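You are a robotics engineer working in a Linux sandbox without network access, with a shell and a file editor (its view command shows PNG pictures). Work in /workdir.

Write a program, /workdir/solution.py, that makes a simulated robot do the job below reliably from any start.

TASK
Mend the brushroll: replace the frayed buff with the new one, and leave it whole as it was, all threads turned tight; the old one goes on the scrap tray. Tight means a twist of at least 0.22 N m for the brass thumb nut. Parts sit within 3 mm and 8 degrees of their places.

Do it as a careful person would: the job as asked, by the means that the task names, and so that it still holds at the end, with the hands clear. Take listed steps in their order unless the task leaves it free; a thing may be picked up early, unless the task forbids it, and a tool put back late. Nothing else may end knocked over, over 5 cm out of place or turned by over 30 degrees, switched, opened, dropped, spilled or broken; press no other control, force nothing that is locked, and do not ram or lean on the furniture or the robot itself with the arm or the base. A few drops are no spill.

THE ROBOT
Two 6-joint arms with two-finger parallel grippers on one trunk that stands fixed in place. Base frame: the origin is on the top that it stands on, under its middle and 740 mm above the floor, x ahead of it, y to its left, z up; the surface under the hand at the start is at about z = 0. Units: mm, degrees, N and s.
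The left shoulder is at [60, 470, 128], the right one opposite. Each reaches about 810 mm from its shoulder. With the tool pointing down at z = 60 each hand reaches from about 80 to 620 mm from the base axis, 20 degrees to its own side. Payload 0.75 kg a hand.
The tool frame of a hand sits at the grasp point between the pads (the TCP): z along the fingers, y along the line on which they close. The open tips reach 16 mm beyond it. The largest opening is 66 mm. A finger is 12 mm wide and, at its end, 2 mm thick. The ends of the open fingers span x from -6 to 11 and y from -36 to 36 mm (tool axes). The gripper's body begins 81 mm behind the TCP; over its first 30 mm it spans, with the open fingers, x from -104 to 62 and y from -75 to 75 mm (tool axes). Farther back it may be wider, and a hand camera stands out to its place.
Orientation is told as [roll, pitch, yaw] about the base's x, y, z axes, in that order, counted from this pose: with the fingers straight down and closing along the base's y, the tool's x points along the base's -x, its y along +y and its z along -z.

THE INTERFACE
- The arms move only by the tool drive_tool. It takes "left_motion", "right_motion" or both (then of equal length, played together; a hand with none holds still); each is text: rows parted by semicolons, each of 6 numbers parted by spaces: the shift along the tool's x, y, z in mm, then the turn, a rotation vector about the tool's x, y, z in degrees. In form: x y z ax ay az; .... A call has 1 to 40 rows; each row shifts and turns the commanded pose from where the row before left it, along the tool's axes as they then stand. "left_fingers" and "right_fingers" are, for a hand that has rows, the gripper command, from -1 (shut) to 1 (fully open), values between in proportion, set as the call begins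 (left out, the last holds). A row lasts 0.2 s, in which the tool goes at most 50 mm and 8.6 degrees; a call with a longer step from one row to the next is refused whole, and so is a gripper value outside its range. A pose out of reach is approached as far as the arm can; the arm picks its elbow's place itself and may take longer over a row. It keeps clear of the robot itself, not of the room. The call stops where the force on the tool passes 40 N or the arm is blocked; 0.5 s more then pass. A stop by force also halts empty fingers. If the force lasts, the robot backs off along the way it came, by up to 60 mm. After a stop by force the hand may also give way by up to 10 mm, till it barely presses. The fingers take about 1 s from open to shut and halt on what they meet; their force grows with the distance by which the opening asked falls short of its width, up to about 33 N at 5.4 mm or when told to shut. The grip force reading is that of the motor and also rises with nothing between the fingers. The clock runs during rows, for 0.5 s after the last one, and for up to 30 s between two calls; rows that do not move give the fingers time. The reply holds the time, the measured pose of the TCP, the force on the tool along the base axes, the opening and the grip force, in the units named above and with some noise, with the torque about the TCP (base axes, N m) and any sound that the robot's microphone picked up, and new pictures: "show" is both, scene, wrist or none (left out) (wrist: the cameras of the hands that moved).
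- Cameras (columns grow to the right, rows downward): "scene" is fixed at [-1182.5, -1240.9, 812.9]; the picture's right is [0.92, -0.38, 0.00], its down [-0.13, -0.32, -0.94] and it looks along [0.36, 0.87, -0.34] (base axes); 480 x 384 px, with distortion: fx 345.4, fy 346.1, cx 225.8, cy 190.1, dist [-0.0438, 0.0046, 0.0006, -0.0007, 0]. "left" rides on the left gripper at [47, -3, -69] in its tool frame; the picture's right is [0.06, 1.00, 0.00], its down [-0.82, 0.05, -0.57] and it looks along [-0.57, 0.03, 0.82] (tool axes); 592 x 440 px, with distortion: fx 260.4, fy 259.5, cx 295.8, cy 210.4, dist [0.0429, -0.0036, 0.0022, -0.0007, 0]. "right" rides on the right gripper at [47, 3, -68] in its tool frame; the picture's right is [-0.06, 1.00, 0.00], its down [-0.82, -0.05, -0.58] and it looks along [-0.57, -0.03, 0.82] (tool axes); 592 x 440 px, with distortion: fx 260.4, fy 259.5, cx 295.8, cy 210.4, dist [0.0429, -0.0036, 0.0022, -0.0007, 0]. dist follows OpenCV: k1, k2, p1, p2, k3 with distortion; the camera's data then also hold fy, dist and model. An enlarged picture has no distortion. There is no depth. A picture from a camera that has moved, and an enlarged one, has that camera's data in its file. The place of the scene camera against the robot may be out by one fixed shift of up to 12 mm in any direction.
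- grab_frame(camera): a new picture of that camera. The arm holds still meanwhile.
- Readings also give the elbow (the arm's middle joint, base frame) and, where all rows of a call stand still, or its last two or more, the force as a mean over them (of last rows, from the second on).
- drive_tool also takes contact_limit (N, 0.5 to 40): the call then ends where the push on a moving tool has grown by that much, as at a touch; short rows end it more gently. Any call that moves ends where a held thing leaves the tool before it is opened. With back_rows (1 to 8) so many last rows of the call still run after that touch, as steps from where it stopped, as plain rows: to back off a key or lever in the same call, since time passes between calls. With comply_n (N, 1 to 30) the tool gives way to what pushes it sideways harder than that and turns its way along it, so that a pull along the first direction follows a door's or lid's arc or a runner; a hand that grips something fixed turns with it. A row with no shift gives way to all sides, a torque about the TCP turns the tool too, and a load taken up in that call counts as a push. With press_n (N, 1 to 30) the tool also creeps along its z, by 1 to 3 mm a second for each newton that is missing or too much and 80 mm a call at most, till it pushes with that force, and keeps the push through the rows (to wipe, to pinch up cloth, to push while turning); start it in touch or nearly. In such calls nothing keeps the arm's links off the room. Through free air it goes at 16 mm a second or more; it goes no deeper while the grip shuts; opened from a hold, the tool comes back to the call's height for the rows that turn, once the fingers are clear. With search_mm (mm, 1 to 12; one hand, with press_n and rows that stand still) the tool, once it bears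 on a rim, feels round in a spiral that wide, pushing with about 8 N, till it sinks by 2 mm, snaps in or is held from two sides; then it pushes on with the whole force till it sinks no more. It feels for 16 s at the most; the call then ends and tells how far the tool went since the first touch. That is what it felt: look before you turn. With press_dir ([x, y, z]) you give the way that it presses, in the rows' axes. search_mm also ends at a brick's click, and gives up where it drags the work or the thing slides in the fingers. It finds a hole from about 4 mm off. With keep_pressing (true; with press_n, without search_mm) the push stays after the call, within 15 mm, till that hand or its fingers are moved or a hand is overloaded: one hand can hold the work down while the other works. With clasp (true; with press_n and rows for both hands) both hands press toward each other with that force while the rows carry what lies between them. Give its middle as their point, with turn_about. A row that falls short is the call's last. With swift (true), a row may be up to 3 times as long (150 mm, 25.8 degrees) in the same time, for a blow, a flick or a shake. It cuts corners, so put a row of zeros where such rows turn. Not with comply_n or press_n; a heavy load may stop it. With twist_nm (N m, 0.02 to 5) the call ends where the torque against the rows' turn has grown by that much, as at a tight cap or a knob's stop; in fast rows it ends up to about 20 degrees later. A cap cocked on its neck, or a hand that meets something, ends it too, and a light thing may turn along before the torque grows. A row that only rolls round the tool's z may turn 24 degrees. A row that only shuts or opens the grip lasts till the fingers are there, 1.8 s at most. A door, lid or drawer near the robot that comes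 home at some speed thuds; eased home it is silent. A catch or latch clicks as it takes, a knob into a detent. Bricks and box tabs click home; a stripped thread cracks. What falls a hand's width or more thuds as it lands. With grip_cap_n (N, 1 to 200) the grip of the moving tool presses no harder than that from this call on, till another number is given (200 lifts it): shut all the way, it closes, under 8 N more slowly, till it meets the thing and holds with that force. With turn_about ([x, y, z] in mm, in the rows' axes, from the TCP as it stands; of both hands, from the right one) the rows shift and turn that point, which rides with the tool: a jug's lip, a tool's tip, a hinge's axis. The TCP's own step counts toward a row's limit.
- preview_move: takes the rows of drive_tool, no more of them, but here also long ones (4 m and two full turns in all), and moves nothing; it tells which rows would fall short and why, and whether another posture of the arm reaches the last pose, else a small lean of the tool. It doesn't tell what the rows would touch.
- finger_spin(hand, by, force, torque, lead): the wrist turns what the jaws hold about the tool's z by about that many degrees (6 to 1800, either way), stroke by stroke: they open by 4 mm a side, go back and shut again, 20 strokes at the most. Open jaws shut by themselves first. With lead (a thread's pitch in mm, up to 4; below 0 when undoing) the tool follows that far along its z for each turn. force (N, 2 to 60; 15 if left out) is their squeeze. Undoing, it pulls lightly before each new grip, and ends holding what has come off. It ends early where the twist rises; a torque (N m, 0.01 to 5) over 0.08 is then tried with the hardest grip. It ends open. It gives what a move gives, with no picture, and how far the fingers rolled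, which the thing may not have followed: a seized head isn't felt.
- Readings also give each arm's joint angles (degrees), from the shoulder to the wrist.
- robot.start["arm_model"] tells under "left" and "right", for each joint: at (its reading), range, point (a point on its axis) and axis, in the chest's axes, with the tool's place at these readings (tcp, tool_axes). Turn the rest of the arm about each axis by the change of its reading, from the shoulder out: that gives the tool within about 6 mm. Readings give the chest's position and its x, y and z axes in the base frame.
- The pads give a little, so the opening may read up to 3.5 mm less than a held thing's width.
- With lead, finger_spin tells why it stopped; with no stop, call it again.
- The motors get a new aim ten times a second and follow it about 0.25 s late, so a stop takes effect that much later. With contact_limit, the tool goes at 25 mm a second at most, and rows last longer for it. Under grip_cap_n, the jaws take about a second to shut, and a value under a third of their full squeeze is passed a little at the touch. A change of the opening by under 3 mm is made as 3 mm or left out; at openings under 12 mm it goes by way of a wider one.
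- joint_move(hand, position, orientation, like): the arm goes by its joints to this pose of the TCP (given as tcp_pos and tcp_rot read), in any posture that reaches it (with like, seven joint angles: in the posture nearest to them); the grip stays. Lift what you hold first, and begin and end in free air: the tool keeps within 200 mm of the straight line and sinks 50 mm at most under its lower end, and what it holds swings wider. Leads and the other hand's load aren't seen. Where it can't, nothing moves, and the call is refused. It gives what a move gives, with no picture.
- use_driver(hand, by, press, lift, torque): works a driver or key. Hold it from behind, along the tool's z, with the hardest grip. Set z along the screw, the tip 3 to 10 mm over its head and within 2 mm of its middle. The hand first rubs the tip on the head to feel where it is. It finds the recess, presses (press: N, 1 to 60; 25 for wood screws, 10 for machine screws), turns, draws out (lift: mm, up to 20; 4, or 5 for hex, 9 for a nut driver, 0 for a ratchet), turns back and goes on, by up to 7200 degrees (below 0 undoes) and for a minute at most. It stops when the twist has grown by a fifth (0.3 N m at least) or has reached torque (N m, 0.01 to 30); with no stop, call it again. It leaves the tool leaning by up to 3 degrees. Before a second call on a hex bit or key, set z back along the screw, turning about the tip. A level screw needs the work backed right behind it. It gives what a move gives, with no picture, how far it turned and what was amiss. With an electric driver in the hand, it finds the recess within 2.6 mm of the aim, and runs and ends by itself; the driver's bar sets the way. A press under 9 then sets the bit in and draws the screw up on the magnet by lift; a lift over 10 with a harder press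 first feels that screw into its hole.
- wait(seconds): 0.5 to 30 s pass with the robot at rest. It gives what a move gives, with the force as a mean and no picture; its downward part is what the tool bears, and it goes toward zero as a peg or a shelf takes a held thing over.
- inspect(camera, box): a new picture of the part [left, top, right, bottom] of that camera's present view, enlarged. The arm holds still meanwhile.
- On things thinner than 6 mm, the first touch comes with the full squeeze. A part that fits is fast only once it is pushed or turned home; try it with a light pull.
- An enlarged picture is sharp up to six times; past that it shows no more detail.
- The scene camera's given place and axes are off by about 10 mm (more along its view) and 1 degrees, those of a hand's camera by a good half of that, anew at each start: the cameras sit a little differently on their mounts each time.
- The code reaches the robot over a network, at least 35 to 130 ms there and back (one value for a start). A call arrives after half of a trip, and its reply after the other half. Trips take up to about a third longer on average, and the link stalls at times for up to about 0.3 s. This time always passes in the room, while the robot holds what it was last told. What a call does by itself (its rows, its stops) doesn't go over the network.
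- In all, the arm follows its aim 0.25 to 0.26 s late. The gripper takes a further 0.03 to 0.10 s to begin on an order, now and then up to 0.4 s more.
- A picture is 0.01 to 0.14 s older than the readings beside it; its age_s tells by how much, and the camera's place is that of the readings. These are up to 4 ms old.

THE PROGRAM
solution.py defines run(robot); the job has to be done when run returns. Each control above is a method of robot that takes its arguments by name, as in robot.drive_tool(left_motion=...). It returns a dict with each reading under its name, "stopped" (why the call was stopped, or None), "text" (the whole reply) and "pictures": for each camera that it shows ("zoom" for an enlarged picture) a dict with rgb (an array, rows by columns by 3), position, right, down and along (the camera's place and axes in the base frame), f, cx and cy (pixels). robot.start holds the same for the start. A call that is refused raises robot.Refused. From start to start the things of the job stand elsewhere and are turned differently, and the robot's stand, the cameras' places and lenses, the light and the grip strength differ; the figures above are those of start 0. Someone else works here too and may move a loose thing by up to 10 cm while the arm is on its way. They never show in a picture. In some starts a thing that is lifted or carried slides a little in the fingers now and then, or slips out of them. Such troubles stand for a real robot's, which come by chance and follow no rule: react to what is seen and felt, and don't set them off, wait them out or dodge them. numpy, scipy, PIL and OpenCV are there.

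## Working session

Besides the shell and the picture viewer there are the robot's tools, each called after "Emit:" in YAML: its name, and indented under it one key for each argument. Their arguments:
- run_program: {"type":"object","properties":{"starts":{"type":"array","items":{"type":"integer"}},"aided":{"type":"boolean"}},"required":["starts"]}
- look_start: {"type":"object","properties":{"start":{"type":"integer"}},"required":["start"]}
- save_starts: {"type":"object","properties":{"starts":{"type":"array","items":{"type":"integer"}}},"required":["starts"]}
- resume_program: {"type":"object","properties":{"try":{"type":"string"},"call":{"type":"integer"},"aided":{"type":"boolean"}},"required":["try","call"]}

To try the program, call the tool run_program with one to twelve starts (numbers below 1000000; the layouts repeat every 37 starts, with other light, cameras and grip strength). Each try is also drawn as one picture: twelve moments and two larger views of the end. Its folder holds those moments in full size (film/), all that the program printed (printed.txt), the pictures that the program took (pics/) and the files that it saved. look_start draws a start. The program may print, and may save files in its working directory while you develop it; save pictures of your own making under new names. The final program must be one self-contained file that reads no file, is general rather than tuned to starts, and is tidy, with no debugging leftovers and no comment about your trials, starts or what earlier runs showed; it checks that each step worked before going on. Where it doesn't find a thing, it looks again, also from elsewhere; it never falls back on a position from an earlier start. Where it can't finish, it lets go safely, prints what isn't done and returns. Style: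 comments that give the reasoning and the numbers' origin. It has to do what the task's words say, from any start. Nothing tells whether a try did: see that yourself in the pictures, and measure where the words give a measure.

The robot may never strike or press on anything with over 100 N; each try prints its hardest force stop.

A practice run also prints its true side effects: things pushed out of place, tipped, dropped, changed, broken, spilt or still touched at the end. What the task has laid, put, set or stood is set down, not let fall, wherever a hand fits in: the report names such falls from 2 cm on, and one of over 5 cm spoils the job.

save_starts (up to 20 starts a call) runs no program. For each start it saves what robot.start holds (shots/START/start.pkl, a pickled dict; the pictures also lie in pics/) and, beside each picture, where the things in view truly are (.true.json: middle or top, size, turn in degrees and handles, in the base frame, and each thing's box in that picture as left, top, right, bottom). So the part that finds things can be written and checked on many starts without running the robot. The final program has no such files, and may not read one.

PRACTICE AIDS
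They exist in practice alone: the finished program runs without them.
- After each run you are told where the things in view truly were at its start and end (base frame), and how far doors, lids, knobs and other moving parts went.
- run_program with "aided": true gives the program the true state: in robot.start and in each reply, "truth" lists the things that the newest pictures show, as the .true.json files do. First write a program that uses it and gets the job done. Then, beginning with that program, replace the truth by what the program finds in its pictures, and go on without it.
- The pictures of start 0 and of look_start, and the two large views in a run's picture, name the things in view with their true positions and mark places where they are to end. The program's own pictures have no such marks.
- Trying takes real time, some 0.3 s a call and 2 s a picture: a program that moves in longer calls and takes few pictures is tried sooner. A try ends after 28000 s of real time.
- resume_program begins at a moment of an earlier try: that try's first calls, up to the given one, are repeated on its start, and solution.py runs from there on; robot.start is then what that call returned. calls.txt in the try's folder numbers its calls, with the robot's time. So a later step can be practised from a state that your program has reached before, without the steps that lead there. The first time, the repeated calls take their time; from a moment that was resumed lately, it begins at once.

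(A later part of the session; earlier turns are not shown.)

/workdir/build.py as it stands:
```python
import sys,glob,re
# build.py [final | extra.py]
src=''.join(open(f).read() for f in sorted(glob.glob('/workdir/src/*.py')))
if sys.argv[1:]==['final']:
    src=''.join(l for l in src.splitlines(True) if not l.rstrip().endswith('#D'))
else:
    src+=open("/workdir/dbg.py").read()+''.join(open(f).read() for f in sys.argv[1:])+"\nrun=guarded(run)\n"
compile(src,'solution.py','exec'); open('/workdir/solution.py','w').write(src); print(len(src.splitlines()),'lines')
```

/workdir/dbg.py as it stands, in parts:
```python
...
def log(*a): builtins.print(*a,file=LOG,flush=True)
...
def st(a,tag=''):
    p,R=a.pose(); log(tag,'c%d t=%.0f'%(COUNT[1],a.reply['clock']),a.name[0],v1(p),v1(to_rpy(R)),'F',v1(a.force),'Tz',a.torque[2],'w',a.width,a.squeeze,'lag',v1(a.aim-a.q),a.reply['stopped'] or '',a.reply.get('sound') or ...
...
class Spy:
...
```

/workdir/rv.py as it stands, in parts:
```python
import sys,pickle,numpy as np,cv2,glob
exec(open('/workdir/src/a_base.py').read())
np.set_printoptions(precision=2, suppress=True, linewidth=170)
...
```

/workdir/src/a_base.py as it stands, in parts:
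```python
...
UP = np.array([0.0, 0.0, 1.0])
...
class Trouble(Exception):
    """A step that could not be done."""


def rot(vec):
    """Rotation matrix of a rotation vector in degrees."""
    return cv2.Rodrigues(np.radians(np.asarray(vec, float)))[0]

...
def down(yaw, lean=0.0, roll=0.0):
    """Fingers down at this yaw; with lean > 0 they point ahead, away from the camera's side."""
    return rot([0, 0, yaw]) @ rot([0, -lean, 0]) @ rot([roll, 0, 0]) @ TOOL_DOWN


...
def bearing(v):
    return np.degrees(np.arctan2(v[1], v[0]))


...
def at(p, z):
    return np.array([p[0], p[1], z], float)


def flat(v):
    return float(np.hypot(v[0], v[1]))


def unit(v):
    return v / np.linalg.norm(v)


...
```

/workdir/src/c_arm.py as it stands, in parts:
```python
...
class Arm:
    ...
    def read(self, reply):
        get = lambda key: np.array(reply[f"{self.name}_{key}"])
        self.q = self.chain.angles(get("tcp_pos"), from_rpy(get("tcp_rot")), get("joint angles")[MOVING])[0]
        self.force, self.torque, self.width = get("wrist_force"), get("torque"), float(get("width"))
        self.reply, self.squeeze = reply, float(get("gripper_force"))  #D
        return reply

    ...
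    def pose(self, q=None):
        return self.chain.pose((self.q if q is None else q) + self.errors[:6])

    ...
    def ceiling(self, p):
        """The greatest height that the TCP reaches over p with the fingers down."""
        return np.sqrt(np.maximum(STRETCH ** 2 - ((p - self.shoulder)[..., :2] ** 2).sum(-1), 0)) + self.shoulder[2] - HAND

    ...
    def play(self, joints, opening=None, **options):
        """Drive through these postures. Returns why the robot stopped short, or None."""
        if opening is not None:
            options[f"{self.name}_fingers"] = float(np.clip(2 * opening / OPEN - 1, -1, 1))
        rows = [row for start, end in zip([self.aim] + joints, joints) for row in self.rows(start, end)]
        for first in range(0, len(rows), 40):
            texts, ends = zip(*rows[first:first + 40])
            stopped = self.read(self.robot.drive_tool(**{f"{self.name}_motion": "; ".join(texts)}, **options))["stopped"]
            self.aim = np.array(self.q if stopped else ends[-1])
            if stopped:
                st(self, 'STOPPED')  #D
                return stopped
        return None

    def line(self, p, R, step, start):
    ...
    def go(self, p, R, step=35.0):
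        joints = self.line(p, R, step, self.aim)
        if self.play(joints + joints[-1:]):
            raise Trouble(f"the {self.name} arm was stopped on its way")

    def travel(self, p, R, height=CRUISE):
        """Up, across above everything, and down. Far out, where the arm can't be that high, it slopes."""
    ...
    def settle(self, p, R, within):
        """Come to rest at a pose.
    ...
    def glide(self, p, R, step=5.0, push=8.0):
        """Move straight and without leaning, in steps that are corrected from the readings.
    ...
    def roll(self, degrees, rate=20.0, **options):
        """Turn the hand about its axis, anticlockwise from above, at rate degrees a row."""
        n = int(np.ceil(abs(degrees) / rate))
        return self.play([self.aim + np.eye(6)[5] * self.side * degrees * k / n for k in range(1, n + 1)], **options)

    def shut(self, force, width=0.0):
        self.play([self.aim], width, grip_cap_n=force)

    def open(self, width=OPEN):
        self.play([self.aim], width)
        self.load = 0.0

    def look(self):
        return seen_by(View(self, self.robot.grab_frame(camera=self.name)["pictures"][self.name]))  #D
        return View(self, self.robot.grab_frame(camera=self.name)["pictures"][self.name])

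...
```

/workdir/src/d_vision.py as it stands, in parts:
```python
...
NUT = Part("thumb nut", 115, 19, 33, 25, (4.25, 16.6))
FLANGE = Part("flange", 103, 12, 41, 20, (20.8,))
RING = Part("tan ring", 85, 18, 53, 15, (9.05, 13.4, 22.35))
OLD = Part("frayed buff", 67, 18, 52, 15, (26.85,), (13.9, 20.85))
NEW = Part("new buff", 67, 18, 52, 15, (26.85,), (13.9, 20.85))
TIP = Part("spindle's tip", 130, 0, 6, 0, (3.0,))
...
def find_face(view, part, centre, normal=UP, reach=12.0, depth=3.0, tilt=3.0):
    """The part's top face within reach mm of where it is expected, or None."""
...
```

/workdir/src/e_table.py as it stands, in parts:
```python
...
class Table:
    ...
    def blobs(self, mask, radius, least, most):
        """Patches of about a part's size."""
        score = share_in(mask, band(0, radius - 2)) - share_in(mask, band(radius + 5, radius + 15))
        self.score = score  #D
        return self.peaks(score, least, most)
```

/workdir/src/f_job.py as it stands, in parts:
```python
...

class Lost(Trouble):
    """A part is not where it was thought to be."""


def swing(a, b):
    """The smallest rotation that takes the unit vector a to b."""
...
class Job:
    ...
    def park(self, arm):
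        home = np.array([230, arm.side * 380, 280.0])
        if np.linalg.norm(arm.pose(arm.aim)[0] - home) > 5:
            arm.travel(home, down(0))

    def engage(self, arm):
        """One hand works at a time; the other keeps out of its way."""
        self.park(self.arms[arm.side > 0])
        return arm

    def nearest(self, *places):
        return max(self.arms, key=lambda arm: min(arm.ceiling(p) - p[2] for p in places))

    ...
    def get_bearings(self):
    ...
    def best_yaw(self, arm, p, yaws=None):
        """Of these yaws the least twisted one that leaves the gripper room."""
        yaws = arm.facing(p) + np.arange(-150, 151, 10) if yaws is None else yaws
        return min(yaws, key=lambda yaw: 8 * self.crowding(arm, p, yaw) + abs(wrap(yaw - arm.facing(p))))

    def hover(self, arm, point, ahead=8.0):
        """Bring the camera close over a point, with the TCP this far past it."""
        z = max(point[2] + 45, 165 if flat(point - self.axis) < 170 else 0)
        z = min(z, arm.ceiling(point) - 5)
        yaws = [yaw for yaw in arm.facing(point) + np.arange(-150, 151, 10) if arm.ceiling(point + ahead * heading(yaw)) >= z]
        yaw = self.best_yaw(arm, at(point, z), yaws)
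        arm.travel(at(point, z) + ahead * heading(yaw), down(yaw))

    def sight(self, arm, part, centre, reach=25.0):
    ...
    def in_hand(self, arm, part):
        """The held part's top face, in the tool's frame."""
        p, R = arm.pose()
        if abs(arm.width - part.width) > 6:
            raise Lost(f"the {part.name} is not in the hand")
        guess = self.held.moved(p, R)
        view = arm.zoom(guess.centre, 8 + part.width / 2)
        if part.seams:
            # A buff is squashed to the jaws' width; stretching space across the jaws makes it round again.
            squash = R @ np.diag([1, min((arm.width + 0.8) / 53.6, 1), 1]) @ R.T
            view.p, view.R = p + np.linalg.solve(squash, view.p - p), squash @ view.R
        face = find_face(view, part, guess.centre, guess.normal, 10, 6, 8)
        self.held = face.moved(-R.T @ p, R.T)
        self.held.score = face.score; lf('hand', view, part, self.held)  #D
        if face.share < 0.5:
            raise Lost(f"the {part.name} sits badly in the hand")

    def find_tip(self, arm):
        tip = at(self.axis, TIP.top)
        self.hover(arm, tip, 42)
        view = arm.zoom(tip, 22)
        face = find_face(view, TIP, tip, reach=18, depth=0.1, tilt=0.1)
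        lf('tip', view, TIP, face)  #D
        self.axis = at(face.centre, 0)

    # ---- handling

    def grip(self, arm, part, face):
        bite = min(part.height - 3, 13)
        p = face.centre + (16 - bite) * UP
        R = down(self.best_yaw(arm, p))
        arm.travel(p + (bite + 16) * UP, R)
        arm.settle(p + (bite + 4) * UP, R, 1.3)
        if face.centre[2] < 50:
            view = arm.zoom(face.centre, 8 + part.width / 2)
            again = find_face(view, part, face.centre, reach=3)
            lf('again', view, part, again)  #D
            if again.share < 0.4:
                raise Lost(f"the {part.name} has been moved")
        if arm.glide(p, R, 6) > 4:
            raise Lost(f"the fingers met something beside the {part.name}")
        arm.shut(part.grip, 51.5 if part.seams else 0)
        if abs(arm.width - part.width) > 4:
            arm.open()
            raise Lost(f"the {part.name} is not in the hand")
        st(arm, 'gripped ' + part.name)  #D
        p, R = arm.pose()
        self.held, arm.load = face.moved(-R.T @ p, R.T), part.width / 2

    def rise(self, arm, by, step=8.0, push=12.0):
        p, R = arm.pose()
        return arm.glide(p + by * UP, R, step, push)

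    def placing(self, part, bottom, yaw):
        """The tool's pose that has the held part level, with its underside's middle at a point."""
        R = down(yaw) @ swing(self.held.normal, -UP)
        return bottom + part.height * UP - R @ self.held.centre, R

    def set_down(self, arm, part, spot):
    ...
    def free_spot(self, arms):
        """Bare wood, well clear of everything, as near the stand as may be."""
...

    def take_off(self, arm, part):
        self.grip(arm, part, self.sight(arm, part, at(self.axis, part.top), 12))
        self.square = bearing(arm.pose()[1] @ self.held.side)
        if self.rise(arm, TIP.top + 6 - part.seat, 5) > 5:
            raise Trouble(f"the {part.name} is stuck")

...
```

View /workdir/runs/023_start2/pics/000_left.png

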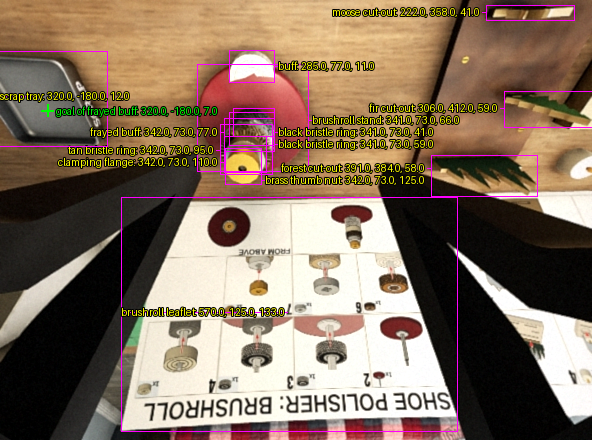

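```bash
cd /workdir && sed -n '/=====/,$p' runs/022_start4/log.txt | grep -v "TRUE\|glide" | cut -c1-190 | head -50; sed -n '/nut on/,$p' runs/019_start4/log.txt | grep -v glide | cut -c1-170 | head -60
```

```text
===== [48, 357]
first c358 t=528 r [194.7 -91.1 142.9] [0.5 0.3 -80.9] F [-1.3 -2.3 5.2] Tz 0.05 w 32.3 22.3 lag [-0.4 0.6 0.3 0.3 -0.2 0.3]  
open c360 t=530 r [194.7 -91.1 142.9] [0.5 0.3 -81.0] F [-0.4 -0.9 -0.5] Tz -0.01 w 46.2 0.0 lag [-0.3 -0.1 -0.3 0.2 0.1 -0.5]  
run 0 c364 t=545 r [194.4 -91.6 139.3] [0.7 0.4 -81.1] F [0.1 0.8 -0.4] Tz 0.09 w 32.6 9.9 lag [-0.4 0.1 -0.1 0.3 0.2 -0.0]  
run 1 c368 t=560 r [194.4 -91.4 138.5] [0.5 0.5 -81.1] F [-0.8 1.7 0.4] Tz 0.09 w 32.6 9.5 lag [-0.4 0.0 -0.2 0.2 0.4 0.1]  
run 2 c372 t=573 r [194.6 -91.6 138.1] [0.7 0.4 -80.7] F [1.4 0.5 -0.5] Tz 0.08 w 32.6 10.0 lag [-0.4 0.0 -0.3 0.3 0.4 0.4]  
run 3 c376 t=587 r [194.5 -91.6 137.9] [0.6 0.4 -81.1] F [0.5 0.5 0.4] Tz 0.06 w 32.6 9.5 lag [-0.4 -0.0 -0.3 0.2 0.4 0.0]  
run 4 c380 t=602 r [194.5 -92.6 137.8] [0.4 0.2 -81.0] F [-0.1 -0.5 -0.1] Tz 0.07 w 32.6 9.2 lag [-0.3 -0.0 -0.3 0.2 0.1 0.2]  
run 5 c384 t=616 r [194.4 -92.0 137.7] [0.6 0.3 -80.9] F [0.0 2.3 0.2] Tz 0.06 w 32.6 9.9 lag [-0.4 0.0 -0.3 0.3 0.4 0.2]  
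STOPPED c388 t=630 r [193.6 -91.5 137.4] [0.3 -0.5 3.5] F [-0.8 0.8 0.4] Tz -0.1 w 33.0 10.5 lag [0.0 0.0 0.0 0.0 0.0 0.0] stopped in row 23 (right hand): the torque grew by the amount asked
run 6 c388 t=630 r [193.6 -91.5 137.4] [0.3 -0.5 3.5] F [-0.8 0.8 0.4] Tz -0.1 w 33.0 10.5 lag [0.0 0.0 0.0 0.0 0.0 0.0] stopped in row 23 (right hand): the torque grew by the amount asked; 
hard c389 t=631 r [193.6 -91.5 137.4] [0.3 -0.5 3.6] F [-0.1 1.7 0.4] Tz -0.12 w 32.3 31.5 lag [0.0 0.0 -0.0 -0.0 0.0 0.1]  
#####
-6 6 0.13 0.11 32.3 [193.4 -92.0 137.6] 16.0 ([193.0, -90.0, 65.0], -89.0, 0)
-6 6 0.2 0.15 32.3 [193.4 -91.9 137.6] 11.0 ([193.0, -90.0, 65.0], -89.0, 0)
-6 6 0.4 0.33 32.3 [193.4 -91.9 137.5] 6.0 ([193.0, -90.0, 65.0], -89.0, 0)
-6 6 0.49 0.43 32.6 [192.1 -91.5 137.3] 6.0 ([193.0, -90.0, 65.0], -89.0, 0)
-6 6 0.46 0.44 32.6 [191.5 -91.6 137.2] 6.0 ([193.0, -90.0, 65.0], -89.0, 0)
-6 6 0.47 0.39 32.3 [190.8 -91.4 137.2] 5.0 ([193.0, -90.0, 65.0], -89.0, 0)
-6 6 0.43 0.22 32.3 [190.7 -91.0 137.5] 5.0 ([193.0, -90.0, 65.0], -89.0, 0)
-6 6 0.44 0.37 32.6 [191.6 -91.5 137.3] 5.0 ([193.0, -90.0, 65.0], -89.0, 0)
-10 10 0.19 0.17 31.6 [190.9 -90.5 137.4] 5.0 ([193.0, -90.0, 65.0], -89.0, 0)
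-10 10 0.23 0.23 32.0 [191.7 -90.9 137.3] 5.0 ([193.0, -90.0, 65.0], -89.0, 0)
-10 10 0.07 0.06 32.0 [191.3 -90.4 137.3] 4.0 ([193.0, -90.0, 65.0], -89.0, 0)
-10 10 0.24 0.16 31.6 [191.7 -91.0 137.1] 4.0 ([193.0, -90.0, 65.0], -89.0, 0)
-10 10 0.12 0.06 32.3 [191.4 -90.7 137.3] 4.0 ([193.0, -90.0, 65.0], -89.0, 0)
-10 10 0.17 0.17 31.6 [191.3 -90.5 137.2] 4.0 ([193.0, -90.0, 65.0], -89.0, 0)
-10 2 0.22 0.15 32.0 [191.8 -90.7 137.3] 4.0 ([193.0, -90.0, 65.0], -89.0, 0)
-10 2 0.22 0.21 32.0 [191.8 -90.9 137.3] 4.0 ([193.0, -90.0, 65.0], -89.0, 0)
-10 2 0.15 0.14 32.3 [191.1 -90.7 137.3] 4.0 ([193.0, -90.0, 65.0], -89.0, 0)
-10 2 0.24 0.21 32.0 [191.8 -90.9 137.1] 4.0 ([193.0, -90.0, 65.0], -89.0, 0)
10 10 -0.1 -0.07 32.3 [193.1 -91.3 136.7] 13.0 ([193.0, -90.0, 65.0], -89.0, 0)
10 10 -0.28 -0.24 32.3 [193.1 -91.3 136.7] 19.0 ([193.0, -90.0, 65.0], -89.0, 0)
10 10 -0.14 -0.16 32.3 [193.0 -91.7 136.9] 28.0 ([193.0, -90.0, 65.0], -89.0, 0)
10 10 -0.08 -0.11 32.3 [193.4 -91.9 136.8] 37.0 ([193.0, -90.0, 65.0], -89.0, 0)
10 10 -0.05 -0.09 32.3 [193.8 -91.9 136.7] 46.0 ([193.0, -90.0, 65.0], -89.0, 0)
10 10 -0.04 -0.07 32.3 [194.2 -91.6 136.6] 55.0 ([193.0, -90.0, 65.0], -89.0, 0)
10 10 -0.06 -0.05 32.3 [194.1 -91.9 136.6] 64.0 ([193.0, -90.0, 65.0], -89.0, 0)
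10 10 -0.09 -0.06 32.3 [194.3 -91.6 136.6] 74.0 ([193.0, -90.0, 65.0], -89.0, 0)
10 10 -0.06 -0.06 32.3 [194.3 -91.8 136.6] 83.0 ([193.0, -90.0, 65.0], -89.0, 0)
10 10 -0.06 -0.08 32.3 [194.0 -92.5 136.6] 93.0 ([193.0, -90.0, 65.0], -89.0, 0)
10 10 -0.06 -0.09 32.3 [194.4 -92.1 136.7] 102.0 ([193.0, -90.0, 65.0], -89.0, 0)
10 10 -0.06 -0.04 32.3 [194.5 -92.5 136.5] 111.0 ([193.0, -90.0, 65.0], -89.0, 0)
nut on, short 2.5 c356 t=501 r [194.5 -91.1 143.8] [-0.2 -0.4 70.5] F [-0.4 -2.7 7.3] Tz 0.02 w 32.3 22.4 lag [-0.4 0.6 0.4 0.3 -0.5 -0.5]  
===== [48, 357]
      TRUE tan bristle ring [193.0, -90.0, 94.0] -90.0 0
      TRUE clamping flange [193.0, -90.0, 109.0] -90.0 0
      TRUE brass thumb nut [193.0, -90.0, 131.0] 144.0 0
first c358 t=528 r [194.7 -91.1 142.9] [0.5 0.3 -80.9] F [-1.3 -2.3 5.2] Tz 0.05 w 32.3 22.3 lag [-0.4 0.6 0.3 0.3 -0.2 0.3]  
open c360 t=530 r [194.7 -91.1 142.9] [0.5 0.3 -81.0] F [-0.4 -0.9 -0.5] Tz -0.01 w 46.2 0.0 lag [-0.3 -0.1 -0.3 0.2 0.1 -0.5]  
      TRUE brass thumb nut [193.0, -90.0, 130.0] -155.0 0
run 0 c364 t=545 r [194.4 -91.6 139.3] [0.7 0.4 -81.1] F [0.1 0.8 -0.4] Tz 0.09 w 32.6 9.9 lag [-0.4 0.1 -0.1 0.3 0.2 -0.0]  
      TRUE brass thumb nut [193.0, -90.0, 130.0] -156.0 0
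      TRUE brass thumb nut [193.0, -90.0, 129.0] -95.0 0
run 1 c368 t=560 r [194.4 -91.4 138.5] [0.5 0.5 -81.1] F [-0.8 1.7 0.4] Tz 0.09 w 32.6 9.5 lag [-0.4 0.0 -0.2 0.2 0.4 0.1]  
      TRUE brass thumb nut [193.0, -90.0, 128.0] -35.0 0
run 2 c372 t=573 r [194.6 -91.6 138.1] [0.7 0.4 -80.7] F [1.4 0.5 -0.5] Tz 0.08 w 32.6 10.0 lag [-0.4 0.0 -0.3 0.3 0.4 0.4]  
      TRUE brass thumb nut [193.0, -90.0, 127.0] 25.0 0
run 3 c376 t=587 r [194.5 -91.6 137.9] [0.6 0.4 -81.1] F [0.5 0.5 0.4] Tz 0.06 w 32.6 9.5 lag [-0.4 -0.0 -0.3 0.2 0.4 0.0]  
      TRUE buff [193.0, -90.0, 76.0] -90.0 0
      TRUE brass thumb nut [193.0, -90.0, 126.0] 85.0 0
run 4 c380 t=602 r [194.5 -92.6 137.8] [0.4 0.2 -81.0] F [-0.1 -0.5 -0.1] Tz 0.07 w 32.6 9.2 lag [-0.3 -0.0 -0.3 0.2 0.1 0.2]  
      TRUE brass thumb nut [193.0, -90.0, 126.0] 84.0 0
      TRUE brass thumb nut [193.0, -90.0, 126.0] 85.0 0
      TRUE brass thumb nut [193.0, -90.0, 125.0] 145.0 0
run 5 c384 t=616 r [194.4 -92.0 137.7] [0.6 0.3 -80.9] F [0.0 2.3 0.2] Tz 0.06 w 32.6 9.9 lag [-0.4 0.0 -0.3 0.3 0.4 0.2]  
      TRUE brass thumb nut [193.0, -90.0, 125.0] 144.0 0
      TRUE brass thumb nut [193.0, -90.0, 124.0] -67.0 0
STOPPED c388 t=630 r [193.6 -91.5 137.4] [0.3 -0.5 3.5] F [-0.8 0.8 0.4] Tz -0.1 w 33.0 10.5 lag [0.0 0.0 0.0 0.0 0.0 0.0] stopped in row 23 (right hand): the torque grew
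run 6 c388 t=630 r [193.6 -91.5 137.4] [0.3 -0.5 3.5] F [-0.8 0.8 0.4] Tz -0.1 w 33.0 10.5 lag [0.0 0.0 0.0 0.0 0.0 0.0] stopped in row 23 (right hand): the torque grew b
hard c389 t=631 r [193.6 -91.5 137.4] [0.3 -0.5 3.6] F [-0.1 1.7 0.4] Tz -0.12 w 32.3 31.5 lag [0.0 0.0 -0.0 -0.0 0.0 0.1]  
0 65.92 1.10 [-0.08  0.07  0.23] 32.3 31.0
      TRUE brass thumb nut [193.0, -90.0, 124.0] -69.0 0
1 67.41 1.10 [-0.15  0.08  0.24] 32.3 31.3
      TRUE brass thumb nut [193.0, -90.0, 124.0] -70.0 0
2 68.82 1.19 [-0.17  0.08  0.27] 32.3 31.3
      TRUE brass thumb nut [193.0, -90.0, 124.0] -72.0 0
3 70.50 1.01 [-0.32  0.08  0.06] 32.3 31.5
      TRUE brass thumb nut [193.0, -90.0, 124.0] -74.0 0
4 72.04 0.97 [-0.25  0.08  0.09] 32.3 31.4
      TRUE brass thumb nut [193.0, -90.0, 124.0] -75.0 0
5 73.90 0.61 [-0.19  0.08  0.08] 32.3 31.4
      TRUE brass thumb nut [193.0, -90.0, 124.0] -76.0 0
6 74.73 1.28 [-0.21  0.09  0.31] 32.3 31.5
      TRUE brass thumb nut [193.0, -90.0, 124.0] -77.0 0
7 75.92 1.59 [-0.12  0.06  0.38] 32.3 31.7
      TRUE brass thumb nut [193.0, -90.0, 124.0] -78.0 0
8 77.14 1.87 [-0.33 -0.06  0.38] 32.3 30.6
      TRUE brass thumb nut [193.0, -90.0, 124.0] -79.0 0
9 78.80 1.72 [ 0.03 -0.13  0.44] 32.3 31.5
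      TRUE brass thumb nut [193.0, -90.0, 124.0] -80.0 0
10 80.36 1.65 [-0.23 -0.02  0.26] 32.3 31.6
11 82.00 1.51 [-0.21  0.08  0.34] 32.6 32.1
12 83.73 1.28 [-0.12  0.07  0.31] 32.6 32.8
      TRUE brass thumb nut [193.0, -90.0, 124.0] -81.0 0
13 85.11 1.40 [-0.36  0.07  0.36] 32.6 32.5
14 86.67 1.34 [-0.13  0.06  0.34] 32.6 32.6
15 87.83 1.68 [ 0.04 -0.1   0.34] 32.6 32.8
      TRUE brass thumb nut [193.0, -90.0, 124.0] -82.0 0
16 90.21 0.80 [-0.38  0.1   0.04] 32.6 32.1
      TRUE brass thumb nut [193.0, -90.0, 124.0] -84.0 0
17 91.52 0.99 [-0.19  0.07  0.12] 32.6 31.9
18 92.98 1.04 [-0.22  0.09  0.07] 32.6 32.0
```

```bash
cd /workdir && cp -r src src_v1 && python - <<'E'
import re
p='src/a_base.py'; s=open(p).read()
s=s.replace('''    """A step that could not be done."""
''','''    """A step that could not be done."""


class Mishap(Trouble):
    """A step that failed but may be tried again after a fresh look."""
''')
open(p,'w').write(s)
p='src/c_arm.py'; s=open(p).read()
s=s.replace('''                st(self, 'STOPPED')  #D
''','''                st(self, 'STOPPED')  #D
                if self.load and "left the tool" in stopped:
                    raise Mishap("the hand felt its load go")
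''').replace('raise Trouble(f"the {self.name} arm was stopped','raise Mishap(f"the {self.name} arm was stopped')
open(p,'w').write(s)
p='src/f_job.py'; s=open(p).read()
s=s.replace('''class Lost(Trouble):
    """A part is not where it was thought to be."""


''','').replace('Lost','Mishap').replace("min((arm.width + 0.8) / 53.6, 1)","1 - max(55.3 - arm.width, 0) / 95")
i=s.index('    def take_off(')
s=s[:i]+'''    def take_off(self, arm, part, face):
        self.grip(arm, part, face)
        if self.rise(arm, TIP.top + 6 + part.height - face.centre[2], 5, 6 if part is NUT else 12) > 5:
            arm.open()
            raise Mishap(f"the {part.name} does not come off")

    def put_on(self, arm, part):
        square = self.find_tip(arm)
        self.in_hand(arm, part)
        tip = at(self.axis, TIP.top)
        yaw = self.best_yaw(arm, tip, square - bearing(self.placing(part, tip, 0)[1] @ self.held.side) + np.arange(0, 360, 90))
        arm.go(*self.placing(part, tip + 18 * UP, yaw))
        arm.settle(*self.placing(part, tip + 4 * UP, yaw), 0.9)
        for turn in (0, 4, -4):
            short = arm.glide(*self.placing(part, at(tip, part.seat), yaw + turn))
            st(arm, 'put on %s short %.1f' % (part.name, short))  #D
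            if short < 4:
                break
        else:
            self.rise(arm, TIP.top + 6 - part.seat - short, 5)
            raise Mishap(f"the {part.name} does not go down the spindle")
        self.let_go(arm, part, at(tip, part.top))

    def let_go(self, arm, part, top):
        arm.open()
        self.spots[part] = top
        self.rise(arm, 25, 13)

    def unscrew(self, arm):
        face = self.sight(arm, NUT, at(self.axis, NUT.top))
        self.axis = at(face.centre, 0)
        self.grip(arm, NUT, face)
        arm.roll(150 - arm.side * arm.aim[5])
        for stroke in range(8):
            arm.open(46)
            arm.roll(-300, 23)
            arm.shut(25)
            arm.roll(300)
            st(arm, 'stroke')  #D
        self.let_go(arm, NUT, at(self.axis, NUT.top + 7))

    def screw_on(self, arm):
        self.find_tip(arm)
        self.in_hand(arm, NUT)
        tip = at(self.axis, TIP.top)
        yaw = self.best_yaw(arm, tip)
        arm.go(*self.placing(NUT, tip + 18 * UP, yaw))
        arm.settle(*self.placing(NUT, tip + 2 * UP, yaw), 0.5)
        short = arm.glide(*self.placing(NUT, at(tip, 120), yaw), 3, 5)
        st(arm, 'nut on, short %.1f' % short)  #D
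        if short > 6:
            self.rise(arm, 15)
            raise Mishap("the thumb nut does not go on the stud")
        arm.roll(-150 - arm.side * arm.aim[5])
        arm.play([arm.q + arm.lags.mean(0)])
        arm.open(46)
        self.spots[NUT] = at(self.axis, NUT.top)
        arm.glide(at(self.axis, 139), arm.pose()[1])
        for stroke in range(12):
            arm.roll(150 - arm.side * arm.aim[5], 23)
            arm.shut(10)
            stopped = arm.roll(-300, 10, twist_nm=0.15)
            st(arm, 'run down')  #D
            if stopped:
                break
            arm.open(46)
        twists = []
        while len(twists) < 14 and sum(twist > 0.35 for twist in twists) < 2:
            arm.shut(200)
            arm.roll(-6, 6)
            twists.append(arm.torque[2])
            st(arm, 'burst')  #D
            arm.open(40)
        log('twists', twists)  #D
        self.let_go(arm, NUT, at(self.axis, NUT.top))

    def locate(self, part):
        spot = self.spots[part]
        if flat(spot - self.axis) < 15:
            arm = self.engage(self.nearest(self.axis))
            return arm, self.sight(arm, part, at(self.axis, spot[2]), 12)
        arm = self.nearest(self.axis)
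        arm = self.engage(arm if arm.ceiling(spot) > 70 else self.nearest(spot))
        try:
            return arm, self.sight(arm, part, spot)
        except Mishap:
            self.hover(arm, at(spot, 150))
            face = find_face(arm.look(), part, at(spot, part.height), reach=110, depth=1)
            self.spots[part] = face.centre
            raise

    def move(self, part, goal):
        arm = None
        for attempt in range(6):
            try:
                if arm and arm.load:
                    try:
                        self.in_hand(arm, part)
                    except Mishap:
                        arm.look()  #D
                        arm.open()
                        self.rise(arm, 50, 25)
                        arm.look()  #D
                        raise Trouble("dropped")
                else:
                    arm, face = self.locate(part)
                    if flat(face.centre - self.axis) < 15:
                        self.take_off(arm, part, face)
                    else:
                        self.grip(arm, part, face)
                        self.rise(arm, 20, 10)
                if goal == "aside":
                    return self.set_down(arm, part, self.free_spot([arm]))
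                if goal == "tray" and arm.ceiling(self.tray) > 70:
                    return self.set_down(arm, part, self.tray + 2 * UP)
                if goal == "spindle" and arm is self.nearest(self.axis):
                    self.screw_on(arm) if part is NUT else self.put_on(arm, part)
                    return self.locate(part)
                self.set_down(arm, part, self.free_spot(self.arms))
                if goal == "tray":
                    arm = self.engage(self.nearest(self.tray))
                    self.grip(arm, part, self.sight(arm, part, self.spots[part]))
                    self.rise(arm, 20, 10)
            except Mishap as mishap:
                log('MISHAP', mishap)  #D
        raise Trouble(f"the {part.name} could not be moved")

    def work(self):
        self.get_bearings()
        self.spots[NEW] = min(self.table.blobs(self.table.white, 27, 0.7, 4), key=lambda p: flat(p - self.axis))
        self.unscrew(self.engage(self.nearest(self.axis)))
        for part in (FLANGE, RING, OLD):
            self.spots[part] = at(self.axis, part.top)
        for part in (NUT, FLANGE, RING):
            self.move(part, "aside")
        self.move(OLD, "tray")
        for part in (NEW, RING, FLANGE, NUT):
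            self.move(part, "spindle")
        for arm in self.arms:
            self.park(arm)


def run(robot):
    robot = Spy(robot)  #D
    Job(robot).work()
'''
s=s.replace('''        self.axis = at(face.centre, 0)

    # ---- handling''','''        self.axis = at(face.centre, 0)
        return bearing(face.side)

    # ---- handling''').replace('''        arm.open()
        self.spots[part] = spot
        self.rise(arm, 25, 13)
''','''        self.let_go(arm, part, spot + part.height * UP)
''')
open(p,'w').write(s)
E
python build.py
```

```text
1050 lines
```

Emit:
run_program:
  starts: [1,3,5,6]
  aided: true

```text
start 1: the program ran to its end; ended at 346 s after 233 calls; force stops 0; side effects: none; picture: runs/024_start1/film.png
truly, at the start (base frame, mm): brushroll stand middle [234.0, -7.0, 65.0], turned -106.0 degrees; black bristle ring middle [234.0, -7.0, 40.0], turned -106.0 degrees; black bristle ring middle [234.0, -7.0, 58.0], turned -106.0 degrees; buff middle [295.0, 172.0, 9.0], turned -69.0 degrees; tan bristle ring middle [234.0, -7.0, 94.0], turned -106.0 degrees; clamping flange middle [234.0, -7.0, 109.0], turned -106.0 degrees; brass thumb nut middle [234.0, -7.0, 124.0], turned -106.0 degrees; frayed buff middle [234.0, -7.0, 76.0], turned -106.0 degrees; scrap tray middle [278.0, -200.0, 12.0], turned -36.0 degrees; brushroll leaflet middle [553.0, 175.0, 133.0], turned -93.0 degrees; gift box leaflet middle [556.0, -318.0, 133.0], turned 89.0 degrees; shortbread middle [356.0, -470.0, 10.0], turned -6.0 degrees; moose cut-out middle [229.0, 410.0, 41.0], turned -91.0 degrees; forest cut-out middle [400.0, 430.0, 58.0], turned -91.0 degrees; fir cut-out middle [315.0, 461.0, 59.0], turned -91.0 degrees
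truly, at the end (base frame, mm): brushroll stand middle [233.0, -7.0, 65.0], turned -106.0 degrees; black bristle ring middle [233.0, -7.0, 40.0], turned -106.0 degrees; black bristle ring middle [233.0, -7.0, 58.0], turned -106.0 degrees; buff middle [292.0, 179.0, 9.0], turned -74.0 degrees; tan bristle ring middle [59.0, -160.0, 9.0], turned -85.0 degrees; clamping flange middle [154.0, -226.0, 6.0], turned -106.0 degrees; brass thumb nut middle [140.0, -141.0, 10.0], turned -69.0 degrees; frayed buff middle [281.0, -199.0, 13.0], turned -126.0 degrees; scrap tray middle [277.0, -199.0, 12.0], turned -36.0 degrees; shortbread middle [356.0, -470.0, 10.0], turned -6.0 degrees; moose cut-out middle [229.0, 410.0, 41.0], turned -91.0 degrees; gift box leaflet middle [556.0, -318.0, 133.0], turned 89.0 degrees; brushroll leaflet middle [553.0, 175.0, 133.0], turned -93.0 degrees; fir cut-out middle [315.0, 461.0, 59.0], turned -91.0 degrees
CRASH Trouble('dropped')

start 3: the program ran to its end; ended at 447 s after 305 calls; force stops 0; side effects: none; picture: runs/024_start3/film.png
truly, at the start (base frame, mm): brushroll stand middle [171.0, -43.0, 65.0], turned -70.0 degrees; black bristle ring middle [171.0, -43.0, 40.0], turned -70.0 degrees; black bristle ring middle [171.0, -43.0, 58.0], turned -70.0 degrees; buff middle [218.0, 105.0, 9.0], turned -52.0 degrees; tan bristle ring middle [171.0, -43.0, 94.0], turned -70.0 degrees; clamping flange middle [171.0, -43.0, 109.0], turned -70.0 degrees; brass thumb nut middle [171.0, -43.0, 124.0], turned -70.0 degrees; frayed buff middle [171.0, -43.0, 76.0], turned -70.0 degrees; scrap tray middle [207.0, -242.0, 12.0], turned 60.0 degrees; forest cut-out middle [402.0, 423.0, 58.0], turned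 -93.0 degrees; fir cut-out middle [319.0, 457.0, 59.0], turned -93.0 degrees; flameless candle middle [425.0, 592.0, 23.0], turned -93.0 degrees; forest scene leaflet middle [580.0, 614.0, 133.0], turned -93.0 degrees; moose cut-out middle [231.0, 408.0, 41.0], turned -93.0 degrees; shortbread middle [332.0, -475.0, 10.0], turned -8.0 degrees; slotted scene base middle [297.0, 628.0, 15.0], turned -93.0 degrees
truly, at the end (base frame, mm): brushroll stand middle [171.0, -43.0, 65.0], turned -70.0 degrees; black bristle ring middle [172.0, -43.0, 40.0], turned -69.0 degrees; black bristle ring middle [172.0, -43.0, 58.0], turned -69.0 degrees; buff middle [171.0, -43.0, 76.0], turned -69.0 degrees; tan bristle ring middle [321.0, -4.0, 9.0], turned -58.0 degrees; clamping flange middle [301.0, -143.0, 6.0], turned -91.0 degrees; brass thumb nut middle [70.0, -171.0, 10.0], turned -23.0 degrees; frayed buff middle [208.0, -242.0, 13.0], turned -81.0 degrees; scrap tray middle [207.0, -242.0, 12.0], turned 60.0 degrees; moose cut-out middle [231.0, 408.0, 41.0], turned -93.0 degrees; fir cut-out middle [319.0, 457.0, 59.0], turned -93.0 degrees; forest cut-out middle [402.0, 423.0, 58.0], turned -93.0 degrees; brushroll leaflet middle [556.0, 115.0, 133.0], turned -93.0 degrees; slotted scene base middle [297.0, 628.0, 15.0], turned -93.0 degrees; flameless candle middle [425.0, 592.0, 23.0], turned -93.0 degrees; gift box leaflet middle [535.0, -330.0, 133.0], turned 87.0 degrees
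CRASH Trouble('dropped')

start 5: the program ran to its end; ended at 370 s after 253 calls; force stops 0; side effects: roll stand is still touched; picture: runs/024_start5/film.png
truly, at the start (base frame, mm): brushroll stand middle [155.0, 127.0, 65.0], turned -108.0 degrees; buff middle [248.0, 161.0, 9.0], turned -61.0 degrees; scrap tray middle [230.0, -74.0, 12.0], turned 136.0 degrees; fir cut-out middle [290.0, 471.0, 59.0], turned -86.0 degrees; moose cut-out middle [209.0, 412.0, 41.0], turned -86.0 degrees; forest cut-out middle [377.0, 447.0, 58.0], turned -86.0 degrees; shortbread middle [414.0, -453.0, 10.0], turned -1.0 degrees; slotted scene base middle [248.0, 638.0, 15.0], turned -86.0 degrees; flameless candle middle [380.0, 617.0, 23.0], turned -86.0 degrees; forest scene leaflet middle [531.0, 658.0, 133.0], turned -86.0 degrees; brushroll leaflet middle [541.0, 206.0, 133.0], turned -91.0 degrees; gift box leaflet middle [599.0, -284.0, 133.0], turned 94.0 degrees
truly, at the end (base frame, mm): brushroll stand middle [155.0, 127.0, 65.0], turned -108.0 degrees; black bristle ring middle [155.0, 127.0, 40.0], turned -108.0 degrees; black bristle ring middle [155.0, 127.0, 58.0], turned -108.0 degrees; buff middle [248.0, 161.0, 9.0], turned -61.0 degrees; tan bristle ring middle [285.0, 239.0, 9.0], turned -80.0 degrees; clamping flange middle [314.0, 84.0, 6.0], turned -101.0 degrees; brass thumb nut middle [9.0, 202.0, 10.0], turned -117.0 degrees; frayed buff middle [229.0, -75.0, 13.0], turned -108.0 degrees; scrap tray middle [230.0, -74.0, 12.0], turned 136.0 degrees; moose cut-out middle [209.0, 412.0, 41.0], turned -86.0 degrees; brushroll leaflet middle [541.0, 206.0, 133.0], turned -91.0 degrees; forest cut-out middle [377.0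, 447.0, 58.0], turned -86.0 degrees; shortbread middle [414.0, -453.0, 10.0], turned -1.0 degrees; gift box leaflet middle [599.0, -284.0, 133.0], turned 94.0 degrees
CRASH Trouble('the new buff could not be moved')

start 6: the program ran to its end; ended at 710 s after 424 calls; force stops 0; side effects: none; picture: runs/024_start6/film.png
truly, at the start (base frame, mm): brushroll stand middle [296.0, 63.0, 65.0], turned -71.0 degrees; black bristle ring middle [296.0, 63.0, 40.0], turned -71.0 degrees; black bristle ring middle [296.0, 63.0, 58.0], turned -71.0 degrees; buff middle [382.0, 188.0, 9.0], turned -89.0 degrees; tan bristle ring middle [296.0, 63.0, 94.0], turned -71.0 degrees; clamping flange middle [296.0, 63.0, 109.0], turned -71.0 degrees; brass thumb nut middle [296.0, 63.0, 124.0], turned -71.0 degrees; frayed buff middle [296.0, 63.0, 76.0], turned -71.0 degrees; scrap tray middle [220.0, -285.0, 12.0], turned -144.0 degrees; brushroll leaflet middle [532.0, 173.0, 133.0], turned -86.0 degrees; moose cut-out middle [202.0, 410.0, 41.0], turned -86.0 degrees; forest cut-out middle [370.0, 444.0, 58.0], turned -86.0 degrees; fir cut-out middle [284.0, 468.0, 59.0], turned -86.0 degrees; gift box leaflet middle [591.0, -287.0, 133.0], turned 94.0 degrees
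truly, at the end (base frame, mm): brushroll stand middle [296.0, 65.0, 65.0], turned -70.0 degrees; black bristle ring middle [296.0, 65.0, 40.0], turned -70.0 degrees; black bristle ring middle [296.0, 65.0, 58.0], turned -70.0 degrees; buff middle [296.0, 65.0, 76.0], turned -68.0 degrees; tan bristle ring middle [296.0, 65.0, 94.0], turned -69.0 degrees; clamping flange middle [296.0, 65.0, 109.0], turned -70.0 degrees; brass thumb nut middle [296.0, 65.0, 124.0], turned -57.0 degrees; frayed buff middle [222.0, -287.0, 13.0], turned -115.0 degrees; scrap tray middle [223.0, -287.0, 12.0], turned -144.0 degrees; moose cut-out middle [202.0, 410.0, 41.0], turned -86.0 degrees; fir cut-out middle [284.0, 468.0, 59.0], turned -86.0 degrees; forest cut-out middle [370.0, 444.0, 58.0], turned -86.0 degrees; shortbread middle [406.0, -456.0, 10.0], turned -1.0 degrees; slotted scene base middle [242.0, 635.0, 15.0], turned -86.0 degrees; flameless candle middle [374.0, 615.0, 23.0], turned -86.0 degrees; brushroll leaflet middle [532.0, 173.0, 133.0], turned -86.0 degrees
```

```bash
cd /workdir && for s in 1 3 5; do echo "== $s"; ./lg 024_start$s 'settled\|stroke\|File\|^    [a-z^]\|^  *^\|^$\|Traceback\|During' | tail -22; done; ./lg 024_start6 | grep "MISHAP\|twists\|short"
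```

```text
== 1
 glide c220 t=332 l [298.0 168.8 28.2] [-0.0 -0.0 -51.7] F [0.5 -0.6 2.0] Tz -0.02 w 66.0 0.1 
 glide c221 t=334 l [298.4 168.4 22.3] [-0.0 -0.0 -51.7] F [-0.5 0.4 1.9] Tz -0.06 w 66.0 0.0 
 TRUE buff [296.0, 173.0, 9.0] -69.0 0
gripped new buff c222 t=335 l [298.2 169.0 21.4] [0.0 -0.1 -51.7] F [0.6 0.6 2.8] Tz -0.02 w 51.3 4.0 
 TEXT c223 stopped in row 1 (left hand): the held thing left the tool; the commanded pose is now the measured one
STOPPED c223 t=335 l [298.2 169.3 21.3] [0.1 -0.0 -51.8] F [0.8 -0.2 0.7] Tz 0.03 w 51.3 1.8 stopped in row 1 (left hand): the held thing left the too
MISHAP the hand felt its load go
 SEE hand v028 new buff [-1.4 0.3 4.4] n [ 0.04 -0.02 -1. ] share 0.93 score 0.81 side 16.0
 TRUE buff [292.0, 179.0, 9.0] -74.0 0
 SEE hand v029 new buff [-2.7 -4.1 -1.9] n [-0.02 -0.05 -1. ] share 0.12 score 0.10 side 41.8
MISHAP the new buff sits badly in the hand
 SEE hand v030 new buff [-7.0 -5.4 -7.4] n [ 0.03 -0.1 -0.99] share 0.12 score 0.14 side 40.3
 glide c230 t=344 l [146.7 92.3 81.7] [-0.6 3.4 -137.2] F [1.2 -0.6 -2.0] Tz -0.01 w 66.0 0.1 
 glide c231 t=345 l [146.7 91.9 108.8] [-0.2 3.2 -137.1] F [0.9 0.2 -1.8] Tz -0.01 w 66.0 0.1 
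 glide c232 t=346 l [146.5 91.7 109.6] [-0.3 3.2 -137.0] F [0.3 0.5 -2.5] Tz -0.02 w 66.0 0.0 
 ~~~~~~~~~~~~^^^^^^^^^^^
<run_path>.Mishap: the new buff sits badly in the hand
 ~^^^^^^^
 Job(robot).work()
 ~~~~~~~~~~~~~~~^^
 ~~~~~~~~~^^^^^^^^^^^^^^^^^
<run_path>.Trouble: dropped
== 3
 TRUE tan bristle ring [319.0, -12.0, 9.0] -85.0 0
gripped tan ring c296 t=438 r [320.9 -10.2 20.1] [0.1 -0.1 60.4] F [1.1 2.3 3.2] Tz 0.03 w 52.9 16.2 
 TRUE tan bristle ring [317.0, -13.0, 15.0] -85.0 0
 glide c297 t=439 r [319.5 -10.9 26.6] [0.2 0.3 60.3] F [-0.4 -0.3 -2.4] Tz -0.03 w 52.9 15.9 
 TRUE tan bristle ring [318.0, -12.0, 26.0] -85.0 0
 glide c298 t=440 r [319.7 -10.4 37.3] [0.2 0.4 60.4] F [0.9 -0.4 -2.6] Tz -0.02 w 52.9 16.0 
 TRUE tan bristle ring [319.0, -11.0, 29.0] -85.0 0
 glide c299 t=441 r [320.7 -9.2 40.3] [0.2 -0.2 60.4] F [-0.5 0.5 -2.6] Tz 0.05 w 52.9 16.1 
 TRUE tan bristle ring [321.0, -4.0, 9.0] -58.0 0
 TEXT c300 heard: thud
 TEXT c300 stopped in row 7 (right hand): the held thing left the tool; the commanded pose is now the measured one
STOPPED c300 t=443 r [282.6 -1.0 171.0] [0.2 -0.6 64.5] F [-0.4 0.2 -0.7] Tz -0.01 w 32.7 0.1 stopped in row 7 (right hand): the held thing left the t
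MISHAP the hand felt its load go
 glide c303 t=446 r [282.4 -1.5 198.2] [0.2 -1.2 64.6] F [-2.9 -6.2 -2.9] Tz -0.03 w 65.5 0.0 
 glide c304 t=447 r [281.0 -0.7 223.7] [0.6 -1.0 64.7] F [-3.3 -7.1 -2.5] Tz -0.03 w 65.5 0.1 
 ~~~~~~~~~~~~^^^^^^^^^^^
<run_path>.Mishap: the tan ring is not in the hand
 ~^^^^^^^
 Job(robot).work()
 ~~~~~~~~~~~~~~~^^
 ~~~~~~~~~^^^^^^^^^^^^^^^^^
<run_path>.Trouble: dropped
== 5
 glide c226 t=339 l [250.2 160.8 35.3] [0.3 -0.3 -68.8] F [-1.2 6.5 21.0] Tz -0.28 w 65.5 0.0 
MISHAP the fingers met something beside the new buff
 SEE sight v032 new buff [249.6 161.3 19.0] n [ 0. -0.01 1. ] share 1.00 score 0.96 side 28.5
 SEE again v033 new buff [249.9 161.6 18.7] n [ 0. -0. 1.] share 0.99 score 0.95 side 29.0
 glide c234 t=348 l [250.1 161.7 35.1] [-0.1 0.2 -68.3] F [-0.1 0.4 5.5] Tz -0.1 w 65.7 0.1 
 glide c235 t=349 l [250.1 161.6 35.0] [-0.1 0.1 -68.4] F [-2.6 7.2 22.1] Tz -0.28 w 65.7 0.0 
MISHAP the fingers met something beside the new buff
 SEE sight v034 new buff [249.6 161.6 19.1] n [ 0. -0.01 1. ] share 0.99 score 0.96 side 28.5
 SEE again v035 new buff [249.8 161.7 18.7] n [ 0. -0. 1.] share 1.00 score 0.95 side 29.3
 glide c243 t=358 l [249.4 161.0 35.1] [-0.0 -0.0 -68.5] F [0.5 1.1 10.7] Tz -0.06 w 65.7 0.0 
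 glide c244 t=360 l [249.4 160.9 35.1] [-0.0 -0.2 -68.7] F [-2.0 6.3 21.6] Tz -0.27 w 65.5 0.1 
MISHAP the fingers met something beside the new buff
 SEE sight v036 new buff [249.7 161.6 19.0] n [ 0.01 -0.01 1. ] share 0.99 score 0.96 side 28.5
 SEE again v037 new buff [249.9 161.5 18.7] n [ 0. -0. 1.] share 0.99 score 0.95 side 29.3
 glide c252 t=369 l [250.8 161.4 35.1] [0.3 -0.1 -68.4] F [-1.2 1.7 8.0] Tz -0.13 w 65.7 0.1 
 glide c253 t=370 l [250.8 161.4 35.1] [0.3 -0.3 -68.6] F [-2.8 5.8 21.4] Tz -0.25 w 65.5 0.1 
MISHAP the fingers met something beside the new buff
 ~^^^^^^^
 Job(robot).work()
 ~~~~~~~~~~~~~~~^^
 ~~~~~~~~~^^^^^^^^^^^^^^^^^
<run_path>.Trouble: the new buff could not be moved
MISHAP the hand felt its load go
put on new buff short 1.3 c271 t=436 l [303.0 65.5 90.1] [-0.0 -0.5 -101.1] F [-0.3 0.9 4.3] Tz -0.04 w 52.1 2.4 
put on tan ring short 0.4 c308 t=481 l [303.5 63.8 107.2] [0.2 -0.1 -58.4] F [-0.2 -0.1 5.2] Tz -0.01 w 52.8 15.9 
put on flange short 0.3 c345 t=524 l [303.0 64.8 121.1] [-0.3 -0.1 -59.0] F [-0.4 -0.2 3.6] Tz -0.08 w 40.7 18.7 
nut on, short 4.0 c380 t=568 l [301.8 65.8 145.9] [-0.3 0.2 -59.2] F [-0.2 0.1 7.3] Tz 0.01 w 32.3 21.9 
twists [np.float64(0.4), np.float64(0.49)]
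```

```bash
cd /workdir && cat > e13.py <<'E'
DIRS={(241,79):(13,63),(341,73):(-56,4),(251,100):(-2,1),(226,92):(10,-38),(188,-56):(40,78)}
def run(robot):
    robot=Spy(robot); j=Job(robot); j.get_bearings()
    a=j.engage(j.nearest(j.axis))
    c=robot.last['brushroll stand'][0]; d=unit(np.r_[min(DIRS.items(),key=lambda kv:flat(np.array(kv[0])-c[:2]))[1],0])
    f=j.sight(a,NUT,at(j.axis,NUT.top),30); ax=at(f.centre,0); a.look()
    log('=====',COUNT)
    yaw=j.best_yaw(a,at(ax,100),bearing(d)+np.array([90,270])); R=down(yaw)
    a.travel(at(ax,160),R); a.glide(at(ax,66),R,15); a.shut(20); st(a,'held')
    log('#####',COUNT)
    for k in range(1,11):
        a.go(at(ax,66)-d*k*6,R,1.0); st(a,'drag')
    a.look(); a.open(); a.glide(at(a.pose()[0],170),R,20); a.look()
    j.hover(a,at(ax,140)); a.look()
E
python build.py e13.py
```

```text
1064 lines
```

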